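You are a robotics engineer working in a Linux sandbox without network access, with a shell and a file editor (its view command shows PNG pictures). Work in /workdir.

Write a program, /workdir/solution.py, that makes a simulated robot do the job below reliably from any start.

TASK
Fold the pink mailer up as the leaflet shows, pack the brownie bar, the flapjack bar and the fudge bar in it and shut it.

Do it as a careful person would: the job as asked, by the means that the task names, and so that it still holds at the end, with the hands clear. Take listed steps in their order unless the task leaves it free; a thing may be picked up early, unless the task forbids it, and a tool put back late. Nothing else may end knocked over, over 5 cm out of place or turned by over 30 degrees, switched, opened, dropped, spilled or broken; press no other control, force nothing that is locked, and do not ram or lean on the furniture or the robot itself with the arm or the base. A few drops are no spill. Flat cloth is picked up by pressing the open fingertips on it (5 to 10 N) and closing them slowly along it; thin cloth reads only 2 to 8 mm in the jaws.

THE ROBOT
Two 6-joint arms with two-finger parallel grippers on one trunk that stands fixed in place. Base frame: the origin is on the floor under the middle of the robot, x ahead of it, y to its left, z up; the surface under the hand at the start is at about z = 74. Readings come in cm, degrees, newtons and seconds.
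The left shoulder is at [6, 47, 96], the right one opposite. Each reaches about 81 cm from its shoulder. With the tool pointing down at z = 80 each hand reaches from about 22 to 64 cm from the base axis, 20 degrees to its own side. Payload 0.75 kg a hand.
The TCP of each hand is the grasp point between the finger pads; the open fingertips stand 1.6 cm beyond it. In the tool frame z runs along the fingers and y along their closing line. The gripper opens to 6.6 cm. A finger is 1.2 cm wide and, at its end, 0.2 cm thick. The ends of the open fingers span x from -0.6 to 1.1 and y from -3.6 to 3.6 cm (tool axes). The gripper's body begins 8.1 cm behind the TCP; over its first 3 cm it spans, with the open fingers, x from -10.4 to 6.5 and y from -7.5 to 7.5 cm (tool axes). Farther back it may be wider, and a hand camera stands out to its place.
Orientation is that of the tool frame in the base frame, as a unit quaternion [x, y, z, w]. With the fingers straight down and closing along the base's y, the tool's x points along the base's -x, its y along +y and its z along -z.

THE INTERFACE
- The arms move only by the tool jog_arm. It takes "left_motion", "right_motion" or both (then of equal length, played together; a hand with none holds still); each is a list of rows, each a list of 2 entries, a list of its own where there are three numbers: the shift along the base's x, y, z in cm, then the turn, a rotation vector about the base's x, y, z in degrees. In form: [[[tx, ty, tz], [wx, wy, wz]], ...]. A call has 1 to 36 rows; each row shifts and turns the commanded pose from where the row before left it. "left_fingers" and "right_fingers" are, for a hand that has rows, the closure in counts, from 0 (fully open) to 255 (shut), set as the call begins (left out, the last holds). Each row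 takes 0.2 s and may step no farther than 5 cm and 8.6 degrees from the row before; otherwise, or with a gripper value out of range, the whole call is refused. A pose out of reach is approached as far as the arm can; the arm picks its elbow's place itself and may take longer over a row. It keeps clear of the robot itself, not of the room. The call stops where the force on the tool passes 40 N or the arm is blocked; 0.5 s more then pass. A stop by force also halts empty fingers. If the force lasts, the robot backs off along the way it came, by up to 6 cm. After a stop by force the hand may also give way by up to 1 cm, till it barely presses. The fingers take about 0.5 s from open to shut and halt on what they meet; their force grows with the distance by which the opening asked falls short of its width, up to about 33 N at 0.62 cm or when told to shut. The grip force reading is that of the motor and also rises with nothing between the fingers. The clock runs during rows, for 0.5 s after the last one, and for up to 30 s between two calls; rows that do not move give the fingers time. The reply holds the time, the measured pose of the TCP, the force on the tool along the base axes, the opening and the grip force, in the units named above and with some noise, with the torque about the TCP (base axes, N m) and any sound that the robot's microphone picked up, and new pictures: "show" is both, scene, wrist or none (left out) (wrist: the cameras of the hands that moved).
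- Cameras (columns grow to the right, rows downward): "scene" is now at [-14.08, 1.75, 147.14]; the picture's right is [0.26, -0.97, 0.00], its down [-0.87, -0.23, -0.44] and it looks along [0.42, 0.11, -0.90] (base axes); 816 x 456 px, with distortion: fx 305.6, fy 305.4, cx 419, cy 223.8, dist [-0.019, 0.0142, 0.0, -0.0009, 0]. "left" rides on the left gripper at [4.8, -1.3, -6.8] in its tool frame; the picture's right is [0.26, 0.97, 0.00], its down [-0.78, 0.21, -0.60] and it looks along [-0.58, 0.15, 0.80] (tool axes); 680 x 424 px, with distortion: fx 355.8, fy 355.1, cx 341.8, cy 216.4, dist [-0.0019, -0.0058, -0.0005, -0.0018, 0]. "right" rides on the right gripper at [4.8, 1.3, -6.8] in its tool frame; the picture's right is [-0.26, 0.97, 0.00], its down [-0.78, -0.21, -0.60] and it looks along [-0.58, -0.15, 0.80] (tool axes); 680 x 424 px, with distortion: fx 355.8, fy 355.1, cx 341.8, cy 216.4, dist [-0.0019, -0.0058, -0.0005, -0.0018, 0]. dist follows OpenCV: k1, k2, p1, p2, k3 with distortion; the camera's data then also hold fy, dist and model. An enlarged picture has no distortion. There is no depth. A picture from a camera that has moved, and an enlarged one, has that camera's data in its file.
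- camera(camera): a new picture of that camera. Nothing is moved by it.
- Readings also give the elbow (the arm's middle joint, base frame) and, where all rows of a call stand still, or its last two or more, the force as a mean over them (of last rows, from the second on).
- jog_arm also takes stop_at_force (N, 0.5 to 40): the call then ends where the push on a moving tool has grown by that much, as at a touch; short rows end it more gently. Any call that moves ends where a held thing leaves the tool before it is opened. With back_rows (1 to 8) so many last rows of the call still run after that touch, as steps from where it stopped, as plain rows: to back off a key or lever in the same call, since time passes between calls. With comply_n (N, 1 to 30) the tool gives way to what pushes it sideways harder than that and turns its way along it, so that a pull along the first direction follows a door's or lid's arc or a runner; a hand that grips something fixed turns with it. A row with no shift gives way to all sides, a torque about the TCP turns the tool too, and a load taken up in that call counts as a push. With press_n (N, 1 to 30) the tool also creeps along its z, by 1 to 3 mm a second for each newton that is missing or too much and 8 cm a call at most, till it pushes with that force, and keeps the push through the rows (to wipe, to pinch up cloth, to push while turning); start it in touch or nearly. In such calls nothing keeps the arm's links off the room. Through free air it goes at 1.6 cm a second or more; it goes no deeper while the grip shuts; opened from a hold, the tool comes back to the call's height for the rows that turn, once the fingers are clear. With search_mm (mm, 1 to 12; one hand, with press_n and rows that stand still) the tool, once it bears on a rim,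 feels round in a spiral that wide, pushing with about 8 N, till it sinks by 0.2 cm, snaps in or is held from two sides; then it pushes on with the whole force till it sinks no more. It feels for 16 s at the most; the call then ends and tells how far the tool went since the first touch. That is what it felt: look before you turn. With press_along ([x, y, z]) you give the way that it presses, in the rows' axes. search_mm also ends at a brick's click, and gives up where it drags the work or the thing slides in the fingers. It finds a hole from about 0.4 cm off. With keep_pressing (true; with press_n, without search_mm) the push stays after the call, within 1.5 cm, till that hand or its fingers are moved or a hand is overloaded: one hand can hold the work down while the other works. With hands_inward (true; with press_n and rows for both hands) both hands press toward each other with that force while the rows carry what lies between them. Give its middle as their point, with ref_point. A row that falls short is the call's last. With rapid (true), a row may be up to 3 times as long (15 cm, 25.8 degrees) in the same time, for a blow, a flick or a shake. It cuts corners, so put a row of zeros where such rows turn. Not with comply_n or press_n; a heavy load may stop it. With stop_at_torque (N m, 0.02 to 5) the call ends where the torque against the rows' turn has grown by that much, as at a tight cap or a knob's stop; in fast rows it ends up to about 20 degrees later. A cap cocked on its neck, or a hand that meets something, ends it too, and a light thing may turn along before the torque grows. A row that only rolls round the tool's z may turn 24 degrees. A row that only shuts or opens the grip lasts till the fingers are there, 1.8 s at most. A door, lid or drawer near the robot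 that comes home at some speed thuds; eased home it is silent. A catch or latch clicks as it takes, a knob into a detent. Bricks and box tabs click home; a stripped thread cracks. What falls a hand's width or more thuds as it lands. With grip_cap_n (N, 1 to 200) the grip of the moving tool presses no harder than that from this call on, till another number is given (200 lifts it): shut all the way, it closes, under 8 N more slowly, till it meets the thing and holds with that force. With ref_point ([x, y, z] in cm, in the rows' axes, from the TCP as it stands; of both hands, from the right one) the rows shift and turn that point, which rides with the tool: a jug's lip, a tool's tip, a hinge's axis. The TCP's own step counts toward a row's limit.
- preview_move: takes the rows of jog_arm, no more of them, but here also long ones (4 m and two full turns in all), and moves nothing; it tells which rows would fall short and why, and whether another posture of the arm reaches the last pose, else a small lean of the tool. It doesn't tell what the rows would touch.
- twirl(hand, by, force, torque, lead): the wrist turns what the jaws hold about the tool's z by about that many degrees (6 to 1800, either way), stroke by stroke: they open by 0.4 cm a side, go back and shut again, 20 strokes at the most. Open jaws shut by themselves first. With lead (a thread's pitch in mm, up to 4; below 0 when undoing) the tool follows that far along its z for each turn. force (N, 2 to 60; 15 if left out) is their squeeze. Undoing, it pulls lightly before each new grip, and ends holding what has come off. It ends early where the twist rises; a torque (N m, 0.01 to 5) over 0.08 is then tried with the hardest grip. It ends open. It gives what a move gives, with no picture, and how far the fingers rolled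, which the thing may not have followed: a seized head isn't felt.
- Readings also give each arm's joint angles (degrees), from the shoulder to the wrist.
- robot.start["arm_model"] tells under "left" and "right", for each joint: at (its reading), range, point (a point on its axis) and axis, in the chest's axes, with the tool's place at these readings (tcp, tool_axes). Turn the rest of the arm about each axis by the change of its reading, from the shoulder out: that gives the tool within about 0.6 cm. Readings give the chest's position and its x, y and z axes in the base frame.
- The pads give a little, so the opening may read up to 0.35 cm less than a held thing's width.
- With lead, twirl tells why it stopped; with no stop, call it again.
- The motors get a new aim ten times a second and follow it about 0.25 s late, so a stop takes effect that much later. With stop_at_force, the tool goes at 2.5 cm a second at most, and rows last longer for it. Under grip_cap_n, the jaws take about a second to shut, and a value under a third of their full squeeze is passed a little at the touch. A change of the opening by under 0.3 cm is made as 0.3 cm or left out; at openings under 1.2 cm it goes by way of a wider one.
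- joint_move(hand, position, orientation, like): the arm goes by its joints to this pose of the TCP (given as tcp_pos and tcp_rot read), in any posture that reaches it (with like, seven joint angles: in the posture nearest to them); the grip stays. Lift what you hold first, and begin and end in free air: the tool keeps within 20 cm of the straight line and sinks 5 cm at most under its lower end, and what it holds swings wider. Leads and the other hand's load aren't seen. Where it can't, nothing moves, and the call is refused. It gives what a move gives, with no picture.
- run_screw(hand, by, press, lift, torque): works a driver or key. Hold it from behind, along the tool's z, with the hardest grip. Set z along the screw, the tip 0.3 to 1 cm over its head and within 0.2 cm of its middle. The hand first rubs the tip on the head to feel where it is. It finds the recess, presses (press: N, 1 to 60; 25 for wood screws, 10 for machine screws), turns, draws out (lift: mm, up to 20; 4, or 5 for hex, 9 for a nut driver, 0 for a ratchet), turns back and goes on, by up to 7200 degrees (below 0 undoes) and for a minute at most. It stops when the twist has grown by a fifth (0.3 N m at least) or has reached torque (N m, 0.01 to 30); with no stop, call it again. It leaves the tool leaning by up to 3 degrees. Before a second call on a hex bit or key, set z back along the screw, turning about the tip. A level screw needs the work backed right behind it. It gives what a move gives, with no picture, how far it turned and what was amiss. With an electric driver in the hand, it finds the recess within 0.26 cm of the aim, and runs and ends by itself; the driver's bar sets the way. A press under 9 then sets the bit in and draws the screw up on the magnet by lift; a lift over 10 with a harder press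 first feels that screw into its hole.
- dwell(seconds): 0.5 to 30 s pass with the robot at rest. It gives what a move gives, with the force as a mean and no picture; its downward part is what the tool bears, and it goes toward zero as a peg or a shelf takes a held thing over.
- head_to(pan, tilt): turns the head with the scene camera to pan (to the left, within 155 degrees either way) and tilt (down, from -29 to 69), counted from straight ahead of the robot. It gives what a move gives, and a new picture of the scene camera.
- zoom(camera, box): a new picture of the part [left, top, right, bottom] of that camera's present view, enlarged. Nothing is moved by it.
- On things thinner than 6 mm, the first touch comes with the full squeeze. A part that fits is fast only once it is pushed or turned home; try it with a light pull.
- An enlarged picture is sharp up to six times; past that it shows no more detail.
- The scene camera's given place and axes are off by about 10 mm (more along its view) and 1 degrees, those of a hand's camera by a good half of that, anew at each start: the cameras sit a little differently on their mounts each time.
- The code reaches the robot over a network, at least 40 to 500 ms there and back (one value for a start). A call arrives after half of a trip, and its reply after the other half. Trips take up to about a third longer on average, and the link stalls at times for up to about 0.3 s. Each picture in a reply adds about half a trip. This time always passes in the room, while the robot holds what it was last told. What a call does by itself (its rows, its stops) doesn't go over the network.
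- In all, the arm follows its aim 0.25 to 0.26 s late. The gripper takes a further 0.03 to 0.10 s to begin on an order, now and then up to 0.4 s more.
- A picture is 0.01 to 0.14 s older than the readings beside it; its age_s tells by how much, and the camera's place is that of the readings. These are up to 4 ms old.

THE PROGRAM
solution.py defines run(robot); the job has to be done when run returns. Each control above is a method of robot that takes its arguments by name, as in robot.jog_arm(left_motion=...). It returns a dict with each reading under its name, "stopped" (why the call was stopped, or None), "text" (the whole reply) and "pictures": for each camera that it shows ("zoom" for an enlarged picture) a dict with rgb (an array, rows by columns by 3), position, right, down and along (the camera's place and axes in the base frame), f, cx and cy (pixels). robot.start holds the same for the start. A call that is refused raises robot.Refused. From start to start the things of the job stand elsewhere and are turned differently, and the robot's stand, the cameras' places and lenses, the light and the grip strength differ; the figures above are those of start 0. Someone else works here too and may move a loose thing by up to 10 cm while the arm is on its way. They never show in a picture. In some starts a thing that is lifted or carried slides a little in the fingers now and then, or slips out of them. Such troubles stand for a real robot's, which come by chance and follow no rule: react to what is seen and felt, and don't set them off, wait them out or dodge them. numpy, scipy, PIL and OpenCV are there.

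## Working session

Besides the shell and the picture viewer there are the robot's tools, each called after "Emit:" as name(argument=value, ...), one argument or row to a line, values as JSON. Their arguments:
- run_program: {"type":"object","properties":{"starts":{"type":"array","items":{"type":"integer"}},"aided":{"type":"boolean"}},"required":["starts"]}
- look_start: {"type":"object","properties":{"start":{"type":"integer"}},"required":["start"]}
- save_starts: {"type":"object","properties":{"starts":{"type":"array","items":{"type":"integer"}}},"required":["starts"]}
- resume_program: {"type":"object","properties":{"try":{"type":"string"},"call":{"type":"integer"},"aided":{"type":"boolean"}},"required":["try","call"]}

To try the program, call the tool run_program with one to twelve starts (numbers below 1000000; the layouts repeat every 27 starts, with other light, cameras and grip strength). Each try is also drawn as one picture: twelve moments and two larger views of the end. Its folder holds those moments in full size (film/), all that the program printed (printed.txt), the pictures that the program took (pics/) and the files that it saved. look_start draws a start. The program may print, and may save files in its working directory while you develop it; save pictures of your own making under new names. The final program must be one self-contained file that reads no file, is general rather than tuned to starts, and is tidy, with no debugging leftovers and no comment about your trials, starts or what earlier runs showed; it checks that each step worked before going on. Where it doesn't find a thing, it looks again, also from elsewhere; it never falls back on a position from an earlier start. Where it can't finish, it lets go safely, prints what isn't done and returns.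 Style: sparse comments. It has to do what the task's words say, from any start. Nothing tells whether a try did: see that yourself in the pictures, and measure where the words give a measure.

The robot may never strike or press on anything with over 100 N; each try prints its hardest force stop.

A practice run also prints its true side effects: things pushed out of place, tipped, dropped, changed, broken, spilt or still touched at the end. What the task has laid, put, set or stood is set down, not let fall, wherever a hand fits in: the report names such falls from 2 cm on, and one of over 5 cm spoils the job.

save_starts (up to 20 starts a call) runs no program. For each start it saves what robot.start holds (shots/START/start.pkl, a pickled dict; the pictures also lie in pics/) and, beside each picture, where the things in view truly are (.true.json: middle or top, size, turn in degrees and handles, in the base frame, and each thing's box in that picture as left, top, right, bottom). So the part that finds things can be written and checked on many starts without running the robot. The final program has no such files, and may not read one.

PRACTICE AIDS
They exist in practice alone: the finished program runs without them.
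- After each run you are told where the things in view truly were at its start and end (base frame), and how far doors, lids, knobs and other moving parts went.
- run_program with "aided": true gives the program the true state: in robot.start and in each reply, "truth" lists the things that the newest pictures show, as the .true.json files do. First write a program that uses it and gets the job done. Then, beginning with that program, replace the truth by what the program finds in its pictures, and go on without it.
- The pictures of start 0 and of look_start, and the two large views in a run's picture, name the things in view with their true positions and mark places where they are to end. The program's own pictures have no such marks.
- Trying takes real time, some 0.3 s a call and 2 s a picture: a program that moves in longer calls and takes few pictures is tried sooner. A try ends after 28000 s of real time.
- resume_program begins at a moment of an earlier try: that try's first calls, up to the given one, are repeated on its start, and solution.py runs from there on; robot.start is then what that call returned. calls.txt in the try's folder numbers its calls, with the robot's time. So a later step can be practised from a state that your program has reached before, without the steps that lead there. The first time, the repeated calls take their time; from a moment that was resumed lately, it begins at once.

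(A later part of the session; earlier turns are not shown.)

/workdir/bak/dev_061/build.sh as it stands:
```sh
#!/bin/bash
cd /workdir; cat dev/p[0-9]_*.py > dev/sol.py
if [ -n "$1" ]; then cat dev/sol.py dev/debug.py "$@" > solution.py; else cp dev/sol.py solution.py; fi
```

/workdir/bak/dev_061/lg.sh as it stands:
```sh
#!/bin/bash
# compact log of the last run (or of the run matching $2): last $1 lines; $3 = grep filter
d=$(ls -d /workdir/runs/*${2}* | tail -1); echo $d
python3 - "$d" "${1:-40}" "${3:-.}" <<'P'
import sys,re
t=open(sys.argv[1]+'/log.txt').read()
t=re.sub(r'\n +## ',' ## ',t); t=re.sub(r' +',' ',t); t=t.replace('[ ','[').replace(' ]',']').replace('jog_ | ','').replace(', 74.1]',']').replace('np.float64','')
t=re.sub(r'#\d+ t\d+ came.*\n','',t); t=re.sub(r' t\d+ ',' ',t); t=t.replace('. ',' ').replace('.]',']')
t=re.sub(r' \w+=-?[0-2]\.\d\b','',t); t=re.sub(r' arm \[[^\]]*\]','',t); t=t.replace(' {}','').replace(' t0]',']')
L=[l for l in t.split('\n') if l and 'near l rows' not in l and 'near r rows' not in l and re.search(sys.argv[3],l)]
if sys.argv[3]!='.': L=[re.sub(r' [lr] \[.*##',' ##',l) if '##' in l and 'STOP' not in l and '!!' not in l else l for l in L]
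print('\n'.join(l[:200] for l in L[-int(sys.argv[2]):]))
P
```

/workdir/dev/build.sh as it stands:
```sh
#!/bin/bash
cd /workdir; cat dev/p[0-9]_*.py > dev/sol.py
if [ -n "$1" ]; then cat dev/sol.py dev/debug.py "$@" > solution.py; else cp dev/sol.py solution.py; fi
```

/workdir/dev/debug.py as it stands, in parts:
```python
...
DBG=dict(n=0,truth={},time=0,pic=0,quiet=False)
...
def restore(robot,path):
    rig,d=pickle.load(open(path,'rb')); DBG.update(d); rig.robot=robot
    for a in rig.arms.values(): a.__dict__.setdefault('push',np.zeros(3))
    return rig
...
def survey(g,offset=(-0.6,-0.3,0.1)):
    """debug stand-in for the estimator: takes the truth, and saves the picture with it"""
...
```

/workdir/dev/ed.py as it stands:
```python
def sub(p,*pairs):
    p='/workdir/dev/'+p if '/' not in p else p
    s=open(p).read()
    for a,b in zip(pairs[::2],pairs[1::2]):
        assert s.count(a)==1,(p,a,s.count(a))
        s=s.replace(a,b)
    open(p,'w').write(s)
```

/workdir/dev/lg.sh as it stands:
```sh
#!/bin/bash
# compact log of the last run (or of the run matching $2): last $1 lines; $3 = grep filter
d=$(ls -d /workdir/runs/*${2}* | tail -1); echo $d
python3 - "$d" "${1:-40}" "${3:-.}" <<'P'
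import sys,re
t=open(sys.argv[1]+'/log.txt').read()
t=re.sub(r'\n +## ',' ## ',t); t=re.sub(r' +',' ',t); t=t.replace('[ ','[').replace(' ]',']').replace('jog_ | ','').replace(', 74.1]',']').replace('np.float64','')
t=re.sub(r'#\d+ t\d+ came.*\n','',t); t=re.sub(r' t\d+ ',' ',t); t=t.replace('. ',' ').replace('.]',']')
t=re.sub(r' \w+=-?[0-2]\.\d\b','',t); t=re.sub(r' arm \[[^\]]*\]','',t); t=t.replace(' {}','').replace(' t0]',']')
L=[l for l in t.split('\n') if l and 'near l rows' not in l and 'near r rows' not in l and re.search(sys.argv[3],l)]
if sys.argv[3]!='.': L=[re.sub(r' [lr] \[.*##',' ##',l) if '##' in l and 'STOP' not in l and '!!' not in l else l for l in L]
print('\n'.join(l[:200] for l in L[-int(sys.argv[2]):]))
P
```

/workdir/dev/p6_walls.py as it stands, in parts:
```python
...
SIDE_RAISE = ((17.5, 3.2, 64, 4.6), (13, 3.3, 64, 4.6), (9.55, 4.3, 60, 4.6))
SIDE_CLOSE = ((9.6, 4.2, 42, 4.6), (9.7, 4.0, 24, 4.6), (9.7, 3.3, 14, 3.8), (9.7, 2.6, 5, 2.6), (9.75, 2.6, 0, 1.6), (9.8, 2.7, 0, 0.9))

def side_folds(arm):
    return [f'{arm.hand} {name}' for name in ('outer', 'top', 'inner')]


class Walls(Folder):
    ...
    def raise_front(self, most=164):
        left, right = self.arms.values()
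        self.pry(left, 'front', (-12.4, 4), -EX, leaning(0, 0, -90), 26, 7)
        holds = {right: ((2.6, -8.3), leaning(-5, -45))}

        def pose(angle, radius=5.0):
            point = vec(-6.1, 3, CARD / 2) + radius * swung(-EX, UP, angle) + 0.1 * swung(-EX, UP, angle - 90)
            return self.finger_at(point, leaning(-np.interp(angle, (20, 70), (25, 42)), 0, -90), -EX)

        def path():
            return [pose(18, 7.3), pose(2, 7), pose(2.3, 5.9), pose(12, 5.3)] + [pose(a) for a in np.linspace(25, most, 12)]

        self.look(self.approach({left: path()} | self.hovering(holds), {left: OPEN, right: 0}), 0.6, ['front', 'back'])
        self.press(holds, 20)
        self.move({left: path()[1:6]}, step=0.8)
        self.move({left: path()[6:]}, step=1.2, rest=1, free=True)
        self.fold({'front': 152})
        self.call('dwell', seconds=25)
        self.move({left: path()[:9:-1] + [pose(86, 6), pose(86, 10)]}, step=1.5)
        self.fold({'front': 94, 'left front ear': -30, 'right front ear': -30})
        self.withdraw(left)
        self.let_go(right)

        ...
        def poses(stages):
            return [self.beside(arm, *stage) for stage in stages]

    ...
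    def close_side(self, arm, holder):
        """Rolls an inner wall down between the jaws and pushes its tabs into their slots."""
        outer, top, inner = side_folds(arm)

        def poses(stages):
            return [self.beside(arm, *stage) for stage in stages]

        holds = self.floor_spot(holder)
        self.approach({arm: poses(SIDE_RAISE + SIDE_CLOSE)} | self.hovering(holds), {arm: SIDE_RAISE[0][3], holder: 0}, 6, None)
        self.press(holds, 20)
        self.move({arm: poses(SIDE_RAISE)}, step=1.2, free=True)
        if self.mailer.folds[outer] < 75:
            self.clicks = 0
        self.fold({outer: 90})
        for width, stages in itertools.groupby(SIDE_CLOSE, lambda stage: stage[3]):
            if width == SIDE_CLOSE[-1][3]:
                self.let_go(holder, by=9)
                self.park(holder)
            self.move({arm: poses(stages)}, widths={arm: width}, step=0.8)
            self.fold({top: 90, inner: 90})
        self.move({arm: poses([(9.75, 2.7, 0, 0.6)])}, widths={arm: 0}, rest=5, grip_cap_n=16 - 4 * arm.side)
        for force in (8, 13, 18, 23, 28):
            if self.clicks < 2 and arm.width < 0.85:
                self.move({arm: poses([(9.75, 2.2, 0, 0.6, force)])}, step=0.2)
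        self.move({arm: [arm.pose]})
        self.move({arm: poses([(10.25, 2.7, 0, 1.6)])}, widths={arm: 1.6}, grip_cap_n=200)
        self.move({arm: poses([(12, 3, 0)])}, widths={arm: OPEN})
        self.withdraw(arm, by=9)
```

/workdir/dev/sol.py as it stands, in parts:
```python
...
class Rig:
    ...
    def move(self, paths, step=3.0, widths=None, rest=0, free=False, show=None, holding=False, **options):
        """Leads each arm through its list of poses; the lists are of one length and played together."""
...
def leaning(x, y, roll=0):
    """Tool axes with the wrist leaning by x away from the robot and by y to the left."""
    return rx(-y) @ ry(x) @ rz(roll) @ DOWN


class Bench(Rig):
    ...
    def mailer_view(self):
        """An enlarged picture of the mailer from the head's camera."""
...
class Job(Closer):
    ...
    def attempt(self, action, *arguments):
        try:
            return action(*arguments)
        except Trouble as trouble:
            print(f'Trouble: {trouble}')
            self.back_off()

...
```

View /tmp/m.png

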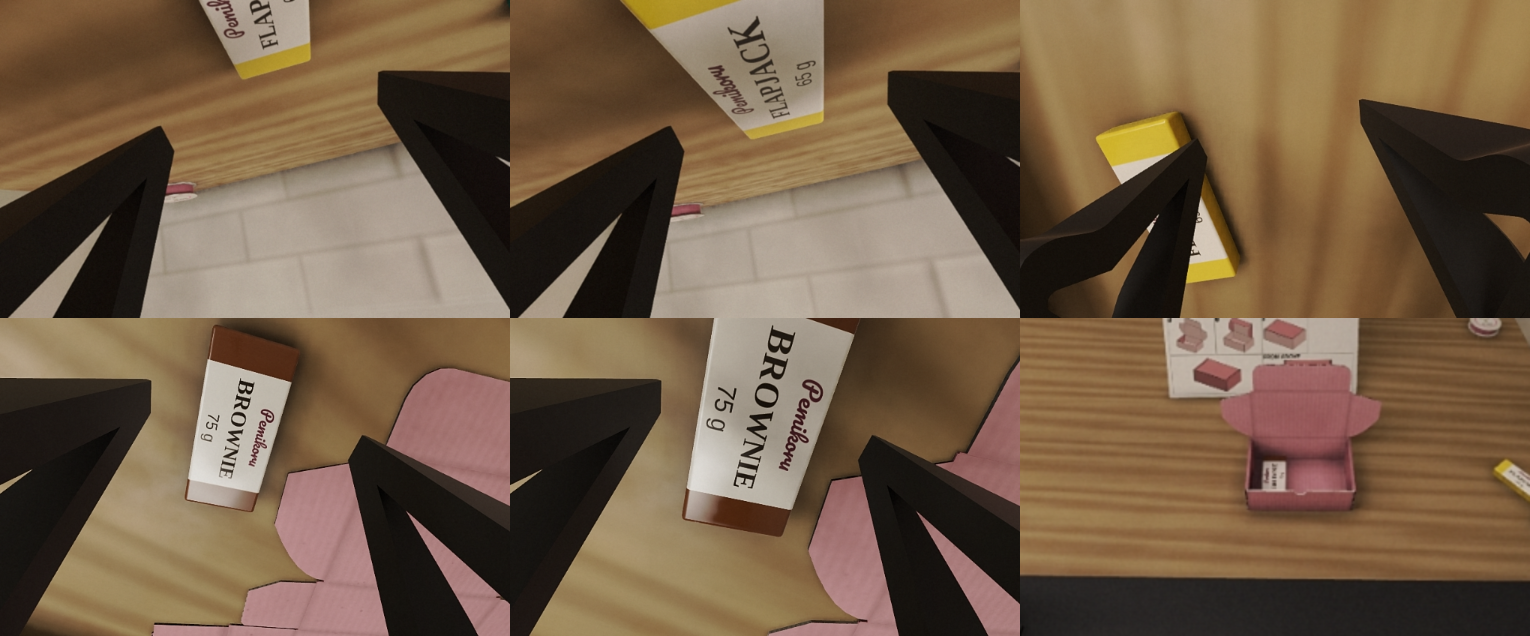

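```bash
cd /workdir; dev/lg.sh 1000 063_start10 | sed -n '/checkpoint gl/,$p' | grep -E "w0\.[3-9]|w1\.|w2\.|survey|zoom" | cut -c1-130 | head -34; for s in 18 24 15; do echo "-- $s"; dev/lg.sh 1000 063_start$s | sed -n '/checkpoint gl/,/done the right/p' | grep -E "w(0\.[3-9]|1\.[0-4]).*/[1-9]|click|survey.*[lr]o:|===.*g" | sed 's/HEARD.*//; s/\[[^]]*\] e/e/' | cut -c1-100; done
```

```text
#324 l [-1.42 8.35 3.22] e[0.38 0.02 0.5] F[-5 9 4] w2.53/0 (r F24)
#325 l [-1.42 8.75 3.05] e[0.38 -0.12 0.45] F[-4 7 4] w1.65/2 (r F25)
#328 l [-1.66 8.96 3.04] e[0.14 -0.31 0.34] F[7 -10 -4] w1.43/19
#329 l [-1.61 9.06 3.06] e[0.19 -0.31 0.36] F[6 -7 -4] w1.45/12
#330 l [-1.49 8.99 3.22] e[0.12 -0.08 0.16] F[-1 0 -4] w1.39/11
#331 l [-1.6 9.17 3.15] e[0.2 -0.2 0.45] F[1 -1 4] w1.45/1
#335 zoom ## [[40.6, 0.0] -1] rfe=88 rbe=89 lo=51 lt=60 li=39
 survey [40.53 -0.04 -1.37] off [-0.07 -0.04 -0.37] (239, 9) lo:51 lt:53 li:48 B:87 F:89
#344 l [-1.65 8.36 2.95] e[0.15 0.04 0.23] F[-6 9 4] w2.49/0 (r F26)
#345 l [-1.62 8.73 2.91] e[0.18 -0.14 0.31] F[-5 7 3] w1.61/2 (r F25)
#348 l [-1.87 9.02 2.92] e[-0.07 -0.25 0.22] F[6 -10 -3] w1.34/14
#349 l [-1.87 9.07 2.93] e[-0.07 -0.3 0.23] F[4 -7 -3] w1.32/11
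#350 l [-1.82 9.08 3.02] e[0.05 0.01 0.09] F[0 3 -5] w1.28/10
#351 l [-1.86 9.2 2.92] e[-0.06 -0.17 0.22] F[2 -6 -1] w1.58/0
#355 zoom ## [[39.8, 0.1] 0] rfe=87 rbe=89 lo=51 lt=60 li=45
 survey [39.71 0.06 0.05] off [-0.09 -0.04 0.05] (227, 15) lo:52 lt:62 li:43 B:87 F:89
#364 l [-1.77 8.21 2.96] e[0.03 -0.11 0.24] F[-3 8 2] w2.66/0 (r F22)
#365 l [-1.76 8.69 2.88] e[0.04 -0.18 0.28] F[-5 8 3] w1.54/2 (r F21)
#368 l [-1.94 8.94 2.91] e[-0.14 -0.33 0.21] F[6 -10 -4] w1.21/13
#369 l [-1.94 9.04 2.92] e[-0.14 -0.33 0.22] F[3 -7 -4] w1.21/13
#370 l [-1.94 8.96 2.95] e[0 -0.08 0.03] F[7 -9 -4] w1.17/12
#371 l [-1.98 9.16 2.93] e[-0.18 -0.21 0.23] F[-1 1 5] w1.45/0
#375 zoom ## [[39.1, 0.3] 1] rfe=87 rbe=89 lo=52 lt=60 li=49
 survey [39.02 0.3 0.84] off [-0.08 0 -0.16] (242, 6) lo:52 lt:68 li:43 B:86 F:88
#384 l [-1.77 8.36 2.83] e[0.03 0.04 0.11] F[-6 8 3] w2.71/0 (r F19)
#385 l [-1.81 8.77 2.74] e[-0.01 -0.1 0.14] F[-4 8 3] w1.63/0 (r F19)
#388 l [-1.9 9.11 2.74] e[-0.1 -0.16 0.04] F[5 -10 -4] w1.08/11
#389 l [-1.89 9.16 2.77] e[-0.09 -0.21 0.07] F[5 -8 -4] w1.01/11
#390 l [-1.82 9.16 2.84] e[0.07 -0 0.07] F[2 -1 -3] w0.77/10
#391 l [-2.01 9.42 2.69] e[-0.21 0.05 -0.01] F[3 -4 -4] w1.56/0
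#395 zoom ## [[38.9, 0.4] 1] rfe=87 rbe=89 lt=73
 survey [38.92 0.33 0.67] off [0.02 -0.07 -0.33] (197, 30) lo:94 lt:96 li:96 B:86 F:89
-- 18
=== checkpoint gl at call 277
#289 l e[0.06 -0.52 0.44] F[6 -11 -3] w1.19/17
#290 l e[0.04 -0.45 0.46] F[6 -9 -2] w1.22/12
#291 l e[-0 0.01 0.01] F[3 -3 -5] w1.19/12
 survey [41.71 0.48 -1.47] off [-0.59 -0.02 -0.47] (210, 12) lo:53 lt:52 li:50 B:86 F:90
#313 l e[-0.08 -0.62 0.09] F[5 -6 -0] w0.58/11
#314 l e[-0.04 -0.67 0.46] F[0 -0 13] w0.61/11
#315 l e[-0.07 -0.64 0.25] F[-2 4 15] w0.61/11 heard:click, click 
#316 l e[-0.14 -0.53 0.01] F[6 -8 -4] w0.58/10
 survey [41.3 -0.31 -3.5] off [-0.6 -0.11 0.5] (241, 11) lo:89 lt:12 li:0 B:88 F:92
 survey [41.43 0.07 -3.78] off [-0.67 -0.03 0.22] (195, 23) B:88 ro:42 rt:39 ri:15
=== checkpoint gr at call 345
#357 r e[0.07 -0.23 0.44] F[6 12 -5] w1.12/14
#358 r e[0.09 -0.59 0.31] F[3 5 -5] w0.58/17
#359 r e[0.07 -0.66 0.44] F[-4 -4 17] w0.58/17
#360 r e[0.09 -0.62 0.39] F[-4 -3 21] w0.58/17 heard:click, click 
#361 r e[0.15 -0.49 0.11] F[6 12 -5] w0.58/17
 survey [41.5 -0.86 -5.02] off [-0.6 -0.16 -0.02] (108, 22) B:90 ro:95 rt:90 ri:0
=== done the right side wall sim 846 real 112 cpu 3
-- 24
=== checkpoint gl at call 293
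#309 l e[0.02 -0.41 0.22] F[7 -9 -4] w1.40/16
#310 l e[0.01 -0.45 0.21] F[6 -10 -3] w1.40/13
#311 l e[0.11 -0.1 0.17] F[-1 3 -4] w1.28/10
 survey [40.75 0.52 -2.71] off [-0.05 0.12 -0.71] (233, 23) lo:54 lt:51 li:50 B:85 F:91
#347 l e[-0.07 -0.15 0.03] F[5 -6 -4] w1.16/9
#348 l e[-0.08 -0.2 0.04] F[4 -7 -4] w1.08/11
#349 l e[-0.14 -0 0.01] F[-3 3 -1] w0.92/11
 survey [40.1 0.51 -7.05] off [0 -0.09 -0.05] (226, 14) lo:88 lt:92 li:88 B:87 F:87
#359 l e[0.18 0.04 0.01] F[-5 4 2] w0.56/26
#360 l e[-0.03 -0.02 0.06] F[-5 7 3] w0.56/26
#383 l e[-0.28 -0.21 -0.02] F[5 -8 -2] w0.56/13
#384 l e[-0.25 -0.22 0.34] F[-3 3 16] w0.60/13 heard:click, click 
#385 l e[-0.14 0.09 0.02] F[3 -1 -3] w0.56/12
 survey [39.7 0.42 1.33] off [0 0.02 -0.67] (216, 16) lo:89 lt:95 li:87 B:87 F:87
 survey [39.87 0.47 1.25] off [0.07 0.07 -0.75] (200, 27) B:88 ro:42 rt:39 ri:15
=== checkpoint gr at call 414
#426 r e[0.27 0.54 0.39] F[4 8 -4] w1.40/16
#427 r e[0.27 0.61 0.41] F[4 9 -5] w1.40/15
#428 r e[0.29 0.4 0.29] F[4 4 -4] w1.16/26
 survey [39.8 1.98 0.44] off [0 -0.12 -0.56] (199, 30) B:88 ro:54 rt:49 ri:50
#446 r e[0.14 0.71 0.37] F[6 11 -4] w1.16/9
#447 r e[0.22 0.47 0.44] F[5 9 -4] w0.56/26
#448 r e[0.28 0.46 0.87] F[-2 -1 17] w0.56/25
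#449 r e[0.3 0.48 0.86] F[1 2 21] w0.56/25
#450 r e[0.29 0.48 0.84] F[-6 -9 24] w0.56/25
#451 r e[0.28 0.49 0.8] F[-6 -7 25] w0.56/26
#452 r e[0.28 0.48 0.71] F[-2 -3 29] w0.56/26 heard:click, click 
#453 r e[0.05 0.34 0.2] F[-1 -1 -6] w0.56/26
 survey [40.13 2.67 -0.22] off [0.13 -0.03 -0.22] (201, 17) B:90 ro:89 rt:93 ri:90
=== done the right side wall sim 982 real 136 cpu 4
-- 15
=== checkpoint gl at call 335
#357 l e[-0.14 -0.13 0.38] F[6 -10 -3] w1.33/19
#358 l e[-0.13 -0.2 0.39] F[4 -10 -3] w1.33/14
#359 l e[-0.11 0.12 -0.02] F[7 -9 -4] w1.31/12
 survey [41.97 -0.55 0.89] off [0.17 0.35 0.89] (239, 14) lo:52 lt:54 li:50 B:88 F:89
#377 l e[-0.23 -0.27 0.27] F[3 -6 -4] w1.22/19
#378 l e[-0.23 -0.34 0.28] F[5 -7 -4] w1.22/14
#379 l e[-0.17 -0.13 0.17] F[6 -8 -6] w1.10/10
 survey [41.26 -0.37 0.91] off [0.16 0.43 0.91] (238, 17) lo:52 lt:61 li:48 B:87 F:90
#401 l e[-0.02 -0.03 0.04] F[4 -7 -0] w0.58/14
#402 l e[-0 -0.03 0.39] F[-4 6 15] w0.58/13 heard:click, click 
#403 l e[-0.04 0.01 0.01] F[6 -8 -5] w0.58/13
 survey [41.23 -0.21 0.08] off [0.13 0.39 0.08] (230, 23) lo:90 lt:96 li:96 B:87 F:89
 survey [41.31 -0.31 0.24] off [0.11 0.39 0.24] (187, 33) B:87 ro:42 rt:38 ri:16
=== checkpoint gr at call 432
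#444 r e[0.21 0.24 0.44] F[2 4 -2] w1.34/20
#445 r e[0.24 0.32 0.45] F[5 9 -4] w1.33/19
#446 r e[0.23 0.05 0.33] F[-1 -2 -4] w1.12/18
 survey [41.58 -0.36 0.66] off [0.18 0.34 0.66] (218, 10) B:87 ro:89 rt:16 ri:90
#464 r e[0.15 0.06 0.05] F[-0 -2 -0] w0.59/9 STOP stopped in row 1 (right hand): the held thing left
#466 r e[0.04 -0.02 0.05] F[0 2 4] w0.59/10
#467 r e[0.05 -0.02 0.05] F[1 3 5] w0.59/9
#468 r e[0.03 0.07 0.05] F[1 1 -1] w0.56/18
#469 r e[0.06 0.07 0.51] F[-3 -1 17] w0.56/19
#470 r e[0.08 0.09 0.45] F[-1 1 21] w0.58/19 heard:click, click 
#471 r e[-0.06 -0.19 -0.01] F[1 2 -5] w0.56/19
 survey [41.67 -0.6 0.94] off [0.17 0.4 0.94] (206, 14) B:90 ro:89 rt:95 ri:6
=== done the right side wall sim 1198 real 208 cpu 5
```

```bash
cd /workdir; dev/lg.sh 1000 063_start24 | sed -n '/done packing the flap/,$p' | grep -E "survey|zoom|===" | cut -c1-150; dev/lg.sh 1000 063_start24 | sed -n '/checkpoint k/,$p' | head -14 | cut -c1-150;  dev/lg.sh 1000 063_start18 | sed -n '/done packing the flap/,$p' | grep -E "survey|zoom|===" | cut -c1-150; dev/py dev/sw.py $(ls runs/063_start24/sw_5* | tail -4)
```

```text
=== done packing the flapjack bar sim 1090 real 38 cpu 2
=== checkpoint 9 at call 505
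#507 zoom ## [[40.0, 2.7] 0] lfe=90 lo=90 lt=88 li=92 rt=90
 survey [40.12 2.67 -0.33] off [0.12 -0.03 -0.33] (209, 16) B:90 Lid:0
#518 zoom ## [[40.8, 2.7] -1] rt=90
 survey [40.92 2.62 -1.42] off [0.12 -0.08 -0.42] (235, 3) B:90 Lid:3 T:42
#536 zoom ## [[40.8, 2.7] -1] T=66 lfe=90 lo=90 lt=88 li=92 lw=96
 survey [40.89 2.69 -0.94] off [0.09 -0.01 0.06] (232, 0) B:90 Lid:3 lw:97
#555 zoom ## [[40.9, 2.7] -1] T=66 lt=88 rt=90 lw=96 rw=97
 survey [41.01 2.64 -1.16] off [0.11 -0.06 -0.16] (219, 2) B:90 Lid:3 rw:97
=== checkpoint k at call 555
#569 zoom ## [[40.7, 2.8] 0] Lid=49 T=61 lfe=90 lo=90 lt=88 li=92 rt=90 lw=96 rw=97
 survey [40.71 2.81 0.04] off [0.01 0.01 0.04] (198, 11) B:90 Lid:57
#582 zoom ## [[42.0, 2.7] -6] Lid=52 T=54 lfe=90 lo=90 lt=88 li=92 rt=90 lw=96 rw=96
 survey [42.02 2.62 -5.82] off [0.02 -0.08 0.18] (176, 26) B:90 Lid:57
#595 zoom ## [[42.9, 2.4] -9] Lid=54 T=57 lfe=90 lo=90 lt=88 li=92 lw=96 rw=96
 survey [42.94 2.37 -9.7] off [0.04 -0.03 -0.7] (194, 17) B:90 Lid:57
=== checkpoint k at call 555
#558 l [5.95 7.09 19.34] e[-0.25 -0.13 0.12] F[12 -4 -1] w6.56/0
#559 l [-2.74 3.21 13.04] e[0.31 0.21 -0.19] F[12 -8 -1] w6.56/1
#560 l [-2.78 2.9 12.67] e[-0.2 -0.1 -0.09] F[11 -7 -1] w5.32/0
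#561 l [-2.62 2.77 12.36] e[-0.33 -0.23 -0.06] F[8 -8 -1] w4.80/0
#562 l [-2.39 2.65 12.18] e[-0.47 -0.35 0.02] F[8 -8 -1] w4.36/0
#563 l [-3.83 2.65 8.65] e[-0.32 -0.35 0.08] F[0 -1 6] w4.32/1
#564 l [-3.95 2.87 8.33] e[0.01 -0.13 0.07] F[2 -0 4] w5.40/0
#565 l [-3.91 2.84 8.53] e[0.55 -0.16 0.61] F[4 -3 3] w6.60/0
#566 l [-5.54 2.95 6] e[0.05 -0.05 0.12] F[-4 3 6] w6.60/0
#567 l [-7.29 5.45 13.47] e[0.06 0.05 -0.24] F[4 -9 -3] w6.60/0
#569 zoom ## [[40.7, 2.8] 0] Lid=49 T=61 lfe=90 lo=90 lt=88 li=92 rt=90 lw=96 rw=97
 survey [40.71 2.81 0.04] off [0.01 0.01 0.04] (198, 11) B:90 Lid:57
#571 l [-4.97 4.76 15.26] e[0.09 0.05 -0.03] F[-3 3 1] w6.60/0
=== done packing the flapjack bar sim 961 real 34 cpu 3
=== checkpoint 9 at call 417
#418 zoom ## [[42.1, -0.7] -5] rfe=90 ro=90 rt=88 ri=93
 survey [41.52 -0.72 -5.35] off [-0.58 -0.02 -0.35] (165, 31) B:90 Lid:0
#429 zoom ## [[42.4, -0.8] -6] rfe=90 ro=90 rt=88 ri=93
 survey [41.73 -0.82 -5.99] off [-0.67 -0.02 0.01] (181, 34) B:90 Lid:0 T:48
#447 zoom ## [[42.5, -0.6] -6] T=67 lfe=90 lt=88 lw=97
 survey [41.81 -0.67 -5.67] off [-0.69 -0.07 0.33] (182, 24) B:90 Lid:0 lw:97
#466 zoom ## [[42.6, -0.5] -7] T=67 rt=88 lw=97 rw=97
 survey [41.92 -0.56 -6.47] off [-0.68 -0.06 0.53] (182, 24) B:89 Lid:3 rw:97
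=== checkpoint k at call 466
#467 zoom ## [[42.6, -0.5] -7] T=67 rt=88 lw=97 rw=97
 survey [41.92 -0.54 -6.5] off [-0.68 -0.04 0.5] (180, 24) B:89 Lid:3
#468 zoom ## [[42.6, -0.5] -7] T=67 rt=88 lw=97 rw=97
 survey [41.92 -0.55 -6.51] off [-0.68 -0.05 0.49] (181, 24) B:89 Lid:3
#469 zoom ## [[42.6, -0.5] -7] T=67 rt=88 lw=97 rw=97
 survey [41.92 -0.55 -6.47] off [-0.68 -0.05 0.53] (179, 25) B:89 Lid:3
```

View /tmp/m.png

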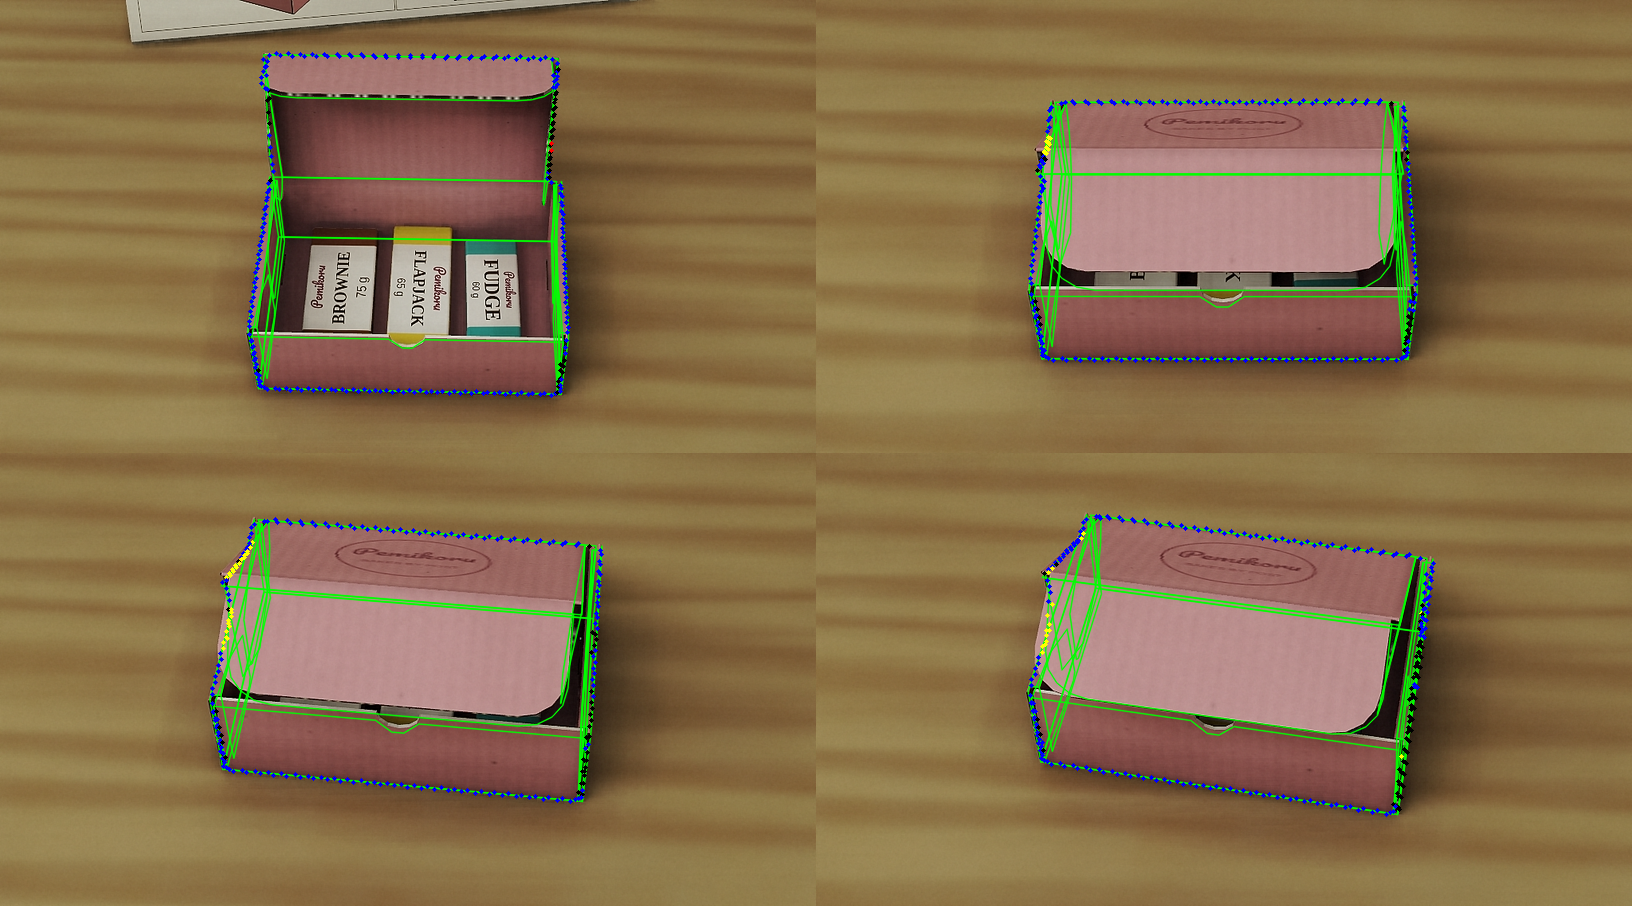

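```bash
cd /workdir; dev/lg.sh 26 061 | cut -c1-170; dev/lg.sh 1000 063_start24 | sed -n '/checkpoint k/,$p' | sed -n '14,40p' | cut -c1-100; cat runs/063_start24/pics/$(ls runs/063_start24/pics | grep json | tail -1) | head -c 600; ls runs/063_start24/film
```

```text
/workdir/runs/061_start26
#449 r [-0.44 -17.67 18.08] e[-0.12 0.18 0.26] F[10 2 -4] w6.60/0
#450 l [-2.26 9.22 4.25] e[0.14 -0.11 -0.05] F[-3 4 1] w2.98/0
#451 l [-6.07 9.16 11.17] e[-0.16 -0.17 -0.32] F[5 -10 -4] w2.98/0
#454 zoom ## [[42.5, 1.8] 0] T=66 lt=88 rt=90 lw=91 rw=103
 survey [41.9 1.89 -0.49] off [-0.6 0.09 -0.49] (259, 1) Lid:5 rw:103
=== checkpoint k at call 454
#457 l [6.02 6.75 18.66] e[-0.19 -0.39 -0.64] F[20 -7 -4] w6.58/0
#458 l [-2.17 3.39 13.67] e[0.61 0.39 0.25] F[13 -9 -1] w6.60/1
#459 zoom ## [[42.4, 1.9] 1] F=89 B=91 Lid=38 T=75 lfe=90 lo=90 lt=88 li=92 rt=90 lw=91 rw=103
#460 l [-2.4 2.96 12.99] e[-0.08 -0.04 0.05] F[11 -10 0] w5.51/0
#461 l [-2.31 2.81 12.64] e[-0.28 -0.19 0.04] F[11 -9 -2] w5.02/0
#462 l [-2.02 2.71 12.32] e[-0.36 -0.29 -0.01] F[9 -9 -1] w4.33/1
#463 zoom ## [[42.2, 1.9] 2] F=89 B=91 Lid=42 T=113 lfe=90 lo=90 lt=88 li=92 rt=90 lw=91 rw=103
#464 l [-3.71 2.85 8.97] e[-0.38 -0.15 0.19] F[-0 -2 4] w4.28/1
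#465 zoom ## [[42.3, 1.9] 2] F=90 B=91 Lid=65 T=112 rfe=90 lo=90 lt=88 li=92 rt=90 lw=91 rw=103
#466 l [-3.89 2.91 8.46] e[-0.11 -0.09 -0.01] F[1 -2 5] w5.41/1
#467 l [-3.96 3.09 8.25] e[0.33 0.09 0.11] F[2 -3 5] w6.60/0
#468 zoom ## [[42.3, 1.9] 2] F=89 B=91 Lid=63 T=104 rfe=90 lo=90 lt=88 li=92 rt=90 lw=91 rw=102
#469 l [-5.53 3.39 5.72] e[-0.07 0.39 -0.4] F[-5 4 3] w6.60/0
#470 zoom ## [[42.2, 2.0] 2] F=89 B=91 Lid=90 T=89 rfe=90 lo=90 lt=88 li=92 rt=90 lw=91 rw=102
#471 l [-7.01 6 13.75] e[0.08 0.6 -0.25] F[6 -9 -3] w6.60/0
#473 zoom ## [[42.2, 2.0] 2] lfe=90 lo=90 lt=88 li=92 rt=90 lw=91
 survey [41.47 2 1.75] off [-0.73 0 -0.25] (210, 2) Lid:94
=== checkpoint l at call 473
#474 dwel
#475 zoom ## [[42.2, 2.0] 2] lfe=90 lo=90 lt=88 li=92 rt=90 lw=91
#571 l [-4.97 4.76 15.26] e[0.09 0.05 -0.03] F[-3 3 1] w6.60/0
#572 l [-3.21 3.04 12.62] e[-0.1 0.04 0.07] F[-8 6 1] w6.60/0
#573 l [-2.19 3.1 12.39] e[0.08 0.1 -0.01] F[8 -7 -2] w4.92/0
#574 l [-2.17 3.07 12.05] e[-0.07 0.07 -0.22] F[9 -8 -2] w4.64/0
#575 l [-1.84 3.15 11.98] e[0.08 0.15 -0.18] F[9 -8 -3] w4.32/0
#576 l [-3.47 3.09 8.54] e[0.04 0.09 -0.04] F[1 -1 3] w4.32/0
#577 l [-3.83 3.08 8.29] e[0.14 0.08 0.02] F[2 -1 5] w5.44/0
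#578 l [-4.28 3.11 7.97] e[0.17 0.11 0.04] F[3 -1 4] w6.60/0
#579 l [-5.42 3.03 5.99] e[0.17 0.03 0.11] F[-7 7 9] w6.60/0
#580 l [-7.08 5.57 13.43] e[0.27 0.17 -0.29] F[6 -8 -4] w6.60/0
#582 zoom ## [[42.0, 2.7] -6] Lid=52 T=54 lfe=90 lo=90 lt=88 li=92 rt=90 lw=96 rw=96
 survey [42.02 2.62 -5.82] off [0.02 -0.08 0.18] (176, 26) B:90 Lid:57
#584 l [-4.92 4.88 15.07] e[0.14 0.17 -0.21] F[-7 7 0] w6.60/0
#585 l [-3.11 3.04 12.53] e[0 0.04 -0.02] F[-10 5 -0] w6.60/0
#586 l [-2.37 3.03 12.24] e[-0.09 0.03 -0.16] F[11 -8 -1] w4.92/0
#587 l [-2.21 3.05 12.14] e[-0.1 0.05 -0.13] F[11 -7 -2] w4.64/0
#588 l [-2.09 3.04 12.03] e[-0.17 0.04 -0.13] F[9 -8 -2] w4.32/0
#589 l [-3.6 2.86 8.6] e[-0.09 -0.14 0.03] F[-1 -0 4] w4.32/0
#590 l [-3.87 2.97 8.22] e[0.09 -0.03 -0.04] F[2 -1 3] w5.44/0
#591 l [-4.22 2.97 7.92] e[0.24 -0.03 0] F[1 0 2] w6.60/0
#592 l [-5.39 3.04 6.03] e[0.2 0.04 0.15] F[-6 3 7] w6.60/0
#593 l [-7.18 5.6 13.61] e[0.17 0.21 -0.11] F[6 -7 -4] w6.60/0
#595 zoom ## [[42.9, 2.4] -9] Lid=54 T=57 lfe=90 lo=90 lt=88 li=92 lw=96 rw=96
 survey [42.94 2.37 -9.7] off [0.04 -0.03 -0.7] (194, 17) B:90 Lid:57
Trouble FINAL the lid is not shut
{"position": [-11.81, -0.01, 149.37], "right": [-0.0015, -1.0, 0.0], "down": [-0.7428, 0.0011, -0.6696], "along": [0.6696, -0.001, -0.7428], "f": 1700.4, "cx": 442.3, "cy": 43.6, "age_s": 0.096}00_0s.png
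01_46s.png
02_82s.png
03_134s.png
04_207s.png
05_325s.png
06_468s.png
07_649s.png
08_800s.png
09_948s.png
10_1058s.png
11_1256s.png
```

```bash
cd /workdir; grep "checkpoint" runs/063_start10/log.txt; cat > /tmp/s.py <<'E'
from ed import sub
sub('p6_walls.py',
"(9.7, 3.3, 14, 3.8), (9.7, 2.6, 5, 2.6), (9.75, 2.6, 0, 1.6), (9.8, 2.7, 0, 0.9))","(9.7, 3.0, 14, 3.8), (9.7, 1.6, 5, 2.9), (9.75, 1.2, 0, 2.9),\n              (9.75, 1.3, 0, 2.1), (11.2, 2.7, 0, 2.1), (9.8, 2.4, 0, 0.9))",
"""            self.move({arm: poses(stages)}, widths={arm: width}, step=0.8)
""","""            self.move({arm: poses(stages)}, widths={arm: width}, step=np.interp(width, (2.1, 2.9), (0.25, 0.8)))
            peek(self)
""",
"poses([(9.75, 2.7, 0, 0.6)])}, widths={arm: 0}, rest=5, grip_cap_n=16 - 4 * arm.side)","poses([(9.75, 2.4, 0, 0.6)])}, widths={arm: 0}, rest=5, grip_cap_n=14)\n        peek(self)",
"(9.75, 2.2, 0, 0.6, force)","(9.75, 1.9, 0, 0.6, force)","(10.25, 2.7, 0, 1.6)","(10.25, 2.4, 0, 1.6)",
"holds = {right: ((2.6, -8.3), leaning(-5, -45))}","holds = {right: ((2.6, -12), leaning(-5, -35))}")
open('/workdir/dev/debug.py','a').write('''
def peek(g):
    if not isinstance(g.robot,Dry) and DBG.get('peek',True): g.mailer_view()
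''')
E
dev/py /tmp/s.py
cat > /tmp/e2.py <<'E'
def run(robot):
    g=restore(robot,'/workdir/runs/063_start10/ck_gl.pkl'); L,R=g.arms.values()
    g.clicks=0; g.attempt(g.close_side,L,R); g.survey(side_folds(L))
E
dev/build.sh /tmp/e2.py
```

```text
=== checkpoint 2 at call 62
=== checkpoint b at call 147
=== checkpoint c at call 184
=== checkpoint 3 at call 222
=== checkpoint 4 at call 282
=== checkpoint gl at call 316
```

Emit:
resume_program(
  try="063_start10",
  call=316,
  aided=true,
)

```text
start 10: the program crashed; ended at 781 s after 32 calls; force stops 0; side effects: none; picture: runs/064_start10/film.png
truly, at the start (base frame, cm): pink mailer middle [26.4, -2.3, 74.1], turned -127.0 degrees; brownie bar middle [39.7, 29.3, 74.9], turned 136.0 degrees; pink mailer inside top [26.7, -2.6, 74.2], turned -127.0 degrees; flapjack bar middle [40.9, -33.9, 74.8], turned -155.0 degrees; fudge bar middle [52.1, -22.7, 75.0], turned 171.0 degrees; pink mailer left wall top middle [36.2, 10.6, 74.1], turned to 0.0 degrees (shut 90.0, open 0.0); pink mailer left outer wall middle [34.1, 7.9, 74.1], turned to 0.0 degrees (shut 90.0, open 0.0); pink mailer left inner wall middle [38.2, 13.3, 74.1], turned to 0.0 degrees (shut 90.0, open 0.0); pink mailer left front ear middle [26.4, 12.8, 74.1], turned to -0.0 degrees (shut 90.0, open 0.0); pink mailer left back ear middle [40.9, 1.7, 74.1], turned to 0.0 degrees (shut 90.0, open 0.0); pink mailer right lid wing middle [34.5, -22.5, 74.1], turned to 0.0 degrees (shut 90.0, open 0.0); pink mailer front wall middle [19.0, 3.3, 74.1], turned to 0.0 degrees (shut 90.0, open 0.0); pink mailer tuck flap middle [48.2, -18.9, 74.1], turned to -0.0 degrees (shut 90.0, open 0.0); pink mailer back wall middle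 [33.8, -8.0, 74.1], turned to -0.0 degrees (shut 90.0, open 0.0); pink mailer lid middle [41.1, -13.5, 74.1], turned to -0.0 degrees (shut 90.0, open 0.0); pink mailer right back ear middle [26.4, -17.5, 74.1], turned to 0.0 degrees (shut 90.0, open 0.0)
truly, at the end (base frame, cm): pink mailer middle [42.2, -0.4, 74.1], turned -88.0 degrees; brownie bar middle [42.1, 43.5, 74.9], turned 140.0 degrees; pink mailer inside top [42.6, -0.4, 74.2], turned -88.0 degrees; flapjack bar middle [42.7, -42.8, 74.8], turned 40.0 degrees; fudge bar middle [31.7, -47.3, 74.8], turned 40.0 degrees; pink mailer right inner wall middle [42.9, -20.0, 74.1], turned to 0.0 degrees (shut 90.0, open 0.0); pink mailer right lid wing middle [55.5, -11.1, 84.6], turned to -0.9 degrees (shut 90.0, open 0.0); pink mailer right wall top middle [42.7, -16.6, 74.1], turned to -0.2 degrees (shut 90.0, open 0.0); pink mailer left inner wall middle [41.5, 19.2, 74.1], turned to 0.4 degrees (shut 90.0, open 0.0); pink mailer right back ear middle [48.2, -10.6, 78.0], turned to 66.3 degrees (shut 90.0, open 0.0); pink mailer left lid wing middle [54.4, 11.2, 84.8], turned to 8.3 degrees (shut 90.0, open 0.0); pink mailer right outer wall middle [42.6, -13.2, 74.1], turned to 0.2 degrees (shut 90.0, open 0.0); pink mailer right front ear middle [33.5, -12.7, 74.2], turned to 1.1 degrees (shut 90.0, open 0.0); pink mailer left wall top middle [41.6, 15.8, 74.1], turned to -0.0 degrees (shut 90.0, open 0.0)
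truly, parts that move: pink mailer left wall top turns from 90 (shut) to 0 (open) degrees: 0 at the start, -0.4 to 0.3 on the way, -0 at the end; pink mailer left outer wall turns from 90 (shut) to 0 (open) degrees: 0 at the start, -0.3 to 1.8 on the way, 0 at the end; pink mailer left inner wall turns from 90 (shut) to 0 (open) degrees: 0 at the start, 0 to 0.4 on the way, 0.4 at the end; pink mailer left front ear turns from 90 (shut) to 0 (open) degrees: -0 at the start, -0 to 1.6 on the way, 0.9 at the end; pink mailer left back ear turns from 90 (shut) to 0 (open) degrees: 0 at the start, -28.4 to 172 on the way, 99.9 at the end; pink mailer right lid wing turns from 90 (shut) to 0 (open) degrees: 0 at the start, -1.5 to 0.1 on the way, -0.9 at the end; pink mailer front wall turns from 90 (shut) to 0 (open) degrees: 0 at the start, -0.4 to 2 on the way, 0.2 at the end; pink mailer tuck flap turns from 90 (shut) to 0 (open) degrees: -0 at the start, -0 to 0.1 on the way, 0.1 at the end
Traceback (most recent call last):
  File "solution.py", line 1868, in run
    g.clicks=0; g.attempt(g.close_side,L,R); g.survey(side_folds(L))
                                             ~~~~~~~~^^^^^^^^^^^^^^^
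  File "solution.py", line 874, in survey
    raise Trouble('the mailer does not look as it should')
sol_dbg.Trouble: the mailer does not look as it should
```

```bash
cd /workdir; dev/lg.sh 30 | cut -c1-130
```

```text
/workdir/runs/064_start10
#319 l [-3.5 16.33 5.24] e[-0.2 -0.13 -0.1] F[-6 3 5] w4.60/0 | r [-1.39 -5.09 2.57] e[-0.19 -0.09 0.07] F[-7 -10 3] w0.00/19
#320 r [-1.08 -5.06 0.07] e[0.12 -0.06 -0.03] F[-4 -4 24] w0.00/19
#321 l [-3.12 8.43 6.18] e[0.18 0.07 -0.18] F[-2 2 -7] w4.60/0 (r F24)
#322 l [-2.51 7.51 4.97] e[-0.21 -0.01 -0] F[-7 7 2] w4.60/0 (r F24)
#323 zoom ## [[42.2, 0.0] 2] B=57 lbe=100 rbe=66
#324 l [-1.97 7.86 3.44] e[-0.17 0.08 -0.04] F[-7 9 3] w3.81/0 (r F24)
#325 zoom ## [[42.2, 0.0] 2] B=57 lbe=100 rbe=66
#326 l [-1.82 8.26 1.33] e[-0.02 0.04 0.13] F[-7 9 3] w2.90/0 (r F23)
#327 zoom ## [[42.2, 0.0] 2] B=57 lbe=100 rbe=66
#328 l [-2.05 9.89 2.6] e[-0.25 -0.18 -0.1] F[7 -9 -5] w2.09/0 (r F23)
#329 zoom ## [[42.2, 0.0] 2] B=57 lbe=100 rbe=66
#330 r [-5.46 -6.86 10.95] e[-0.02 -0.1 -0.43] F[7 10 -2] w0.00/19
#332 l [-2.01 9.4 2.46] e[-0.21 0.13 0.06] F[-6 9 3] w0.99/0
#333 zoom ## [[42.2, 0.0] 2] B=58 lbe=100 rbe=66 lw=8.3
#334 l [-1.94 9.35 2.47] e[-0.14 -0.02 0.07] F[3 -3 -0] w0.00/3
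#335 zoom ## [[42.2, 0.0] 2] B=58 lbe=100 rbe=66 lw=8.3
#336 l [-2.33 9.82 1.15] e[-0.53 0.45 -0.75] F[1 -1 3] w0.00/3
#337 l [-2.59 10.06 0.65] e[-0.79 0.69 -1.25] F[1 -1 3] w0.00/3
#338 l [-2.76 10.29 0.21] e[-0.96 0.92 -1.69] F[-0 2 5] w0.00/3
#339 l [-2.75 10.29 0.18] e[-0.95 0.92 -1.72] F[-4 4 12] w0.00/3
#340 l [-2.75 10.29 0.17] e[-0.95 0.92 -1.73] F[0 1 15] w0.00/3
#341 l [-2.75 10.29 0.18] e[-0 -0 0.01] F[4 -3 4] w0.00/3
#342 l [-2.09 9.57 2.4] e[-0.29 0.2 0] F[-0 1 -6] w1.61/0
#343 l [-2.22 8.52 3.11] e[-0.42 -0.1 0.11] F[-1 -1 -1] w6.60/0
#344 l [-4.75 8.68 11.43] e[-0.17 0.06 -0.13] F[8 -9 -3] w6.60/0
#346 zoom ## [[42.2, -0.4] 2] rbe=66 lw=8.3
 survey [42.32 -0.35 2.16] off [0.12 0.05 0.16] (129, 106) B:62 lo:0 lt:0 li:0
#347 head ## [[42.2, -0.4] 2] rbe=66 lw=8.3
#348 zoom ## [[42.2, -0.4] 2] rbe=66 lw=8.3
 survey [42.38 -0.36 2.18] off [0.18 0.04 0.18] (132, 125) B:64 lo:0 lt:0 li:0
```

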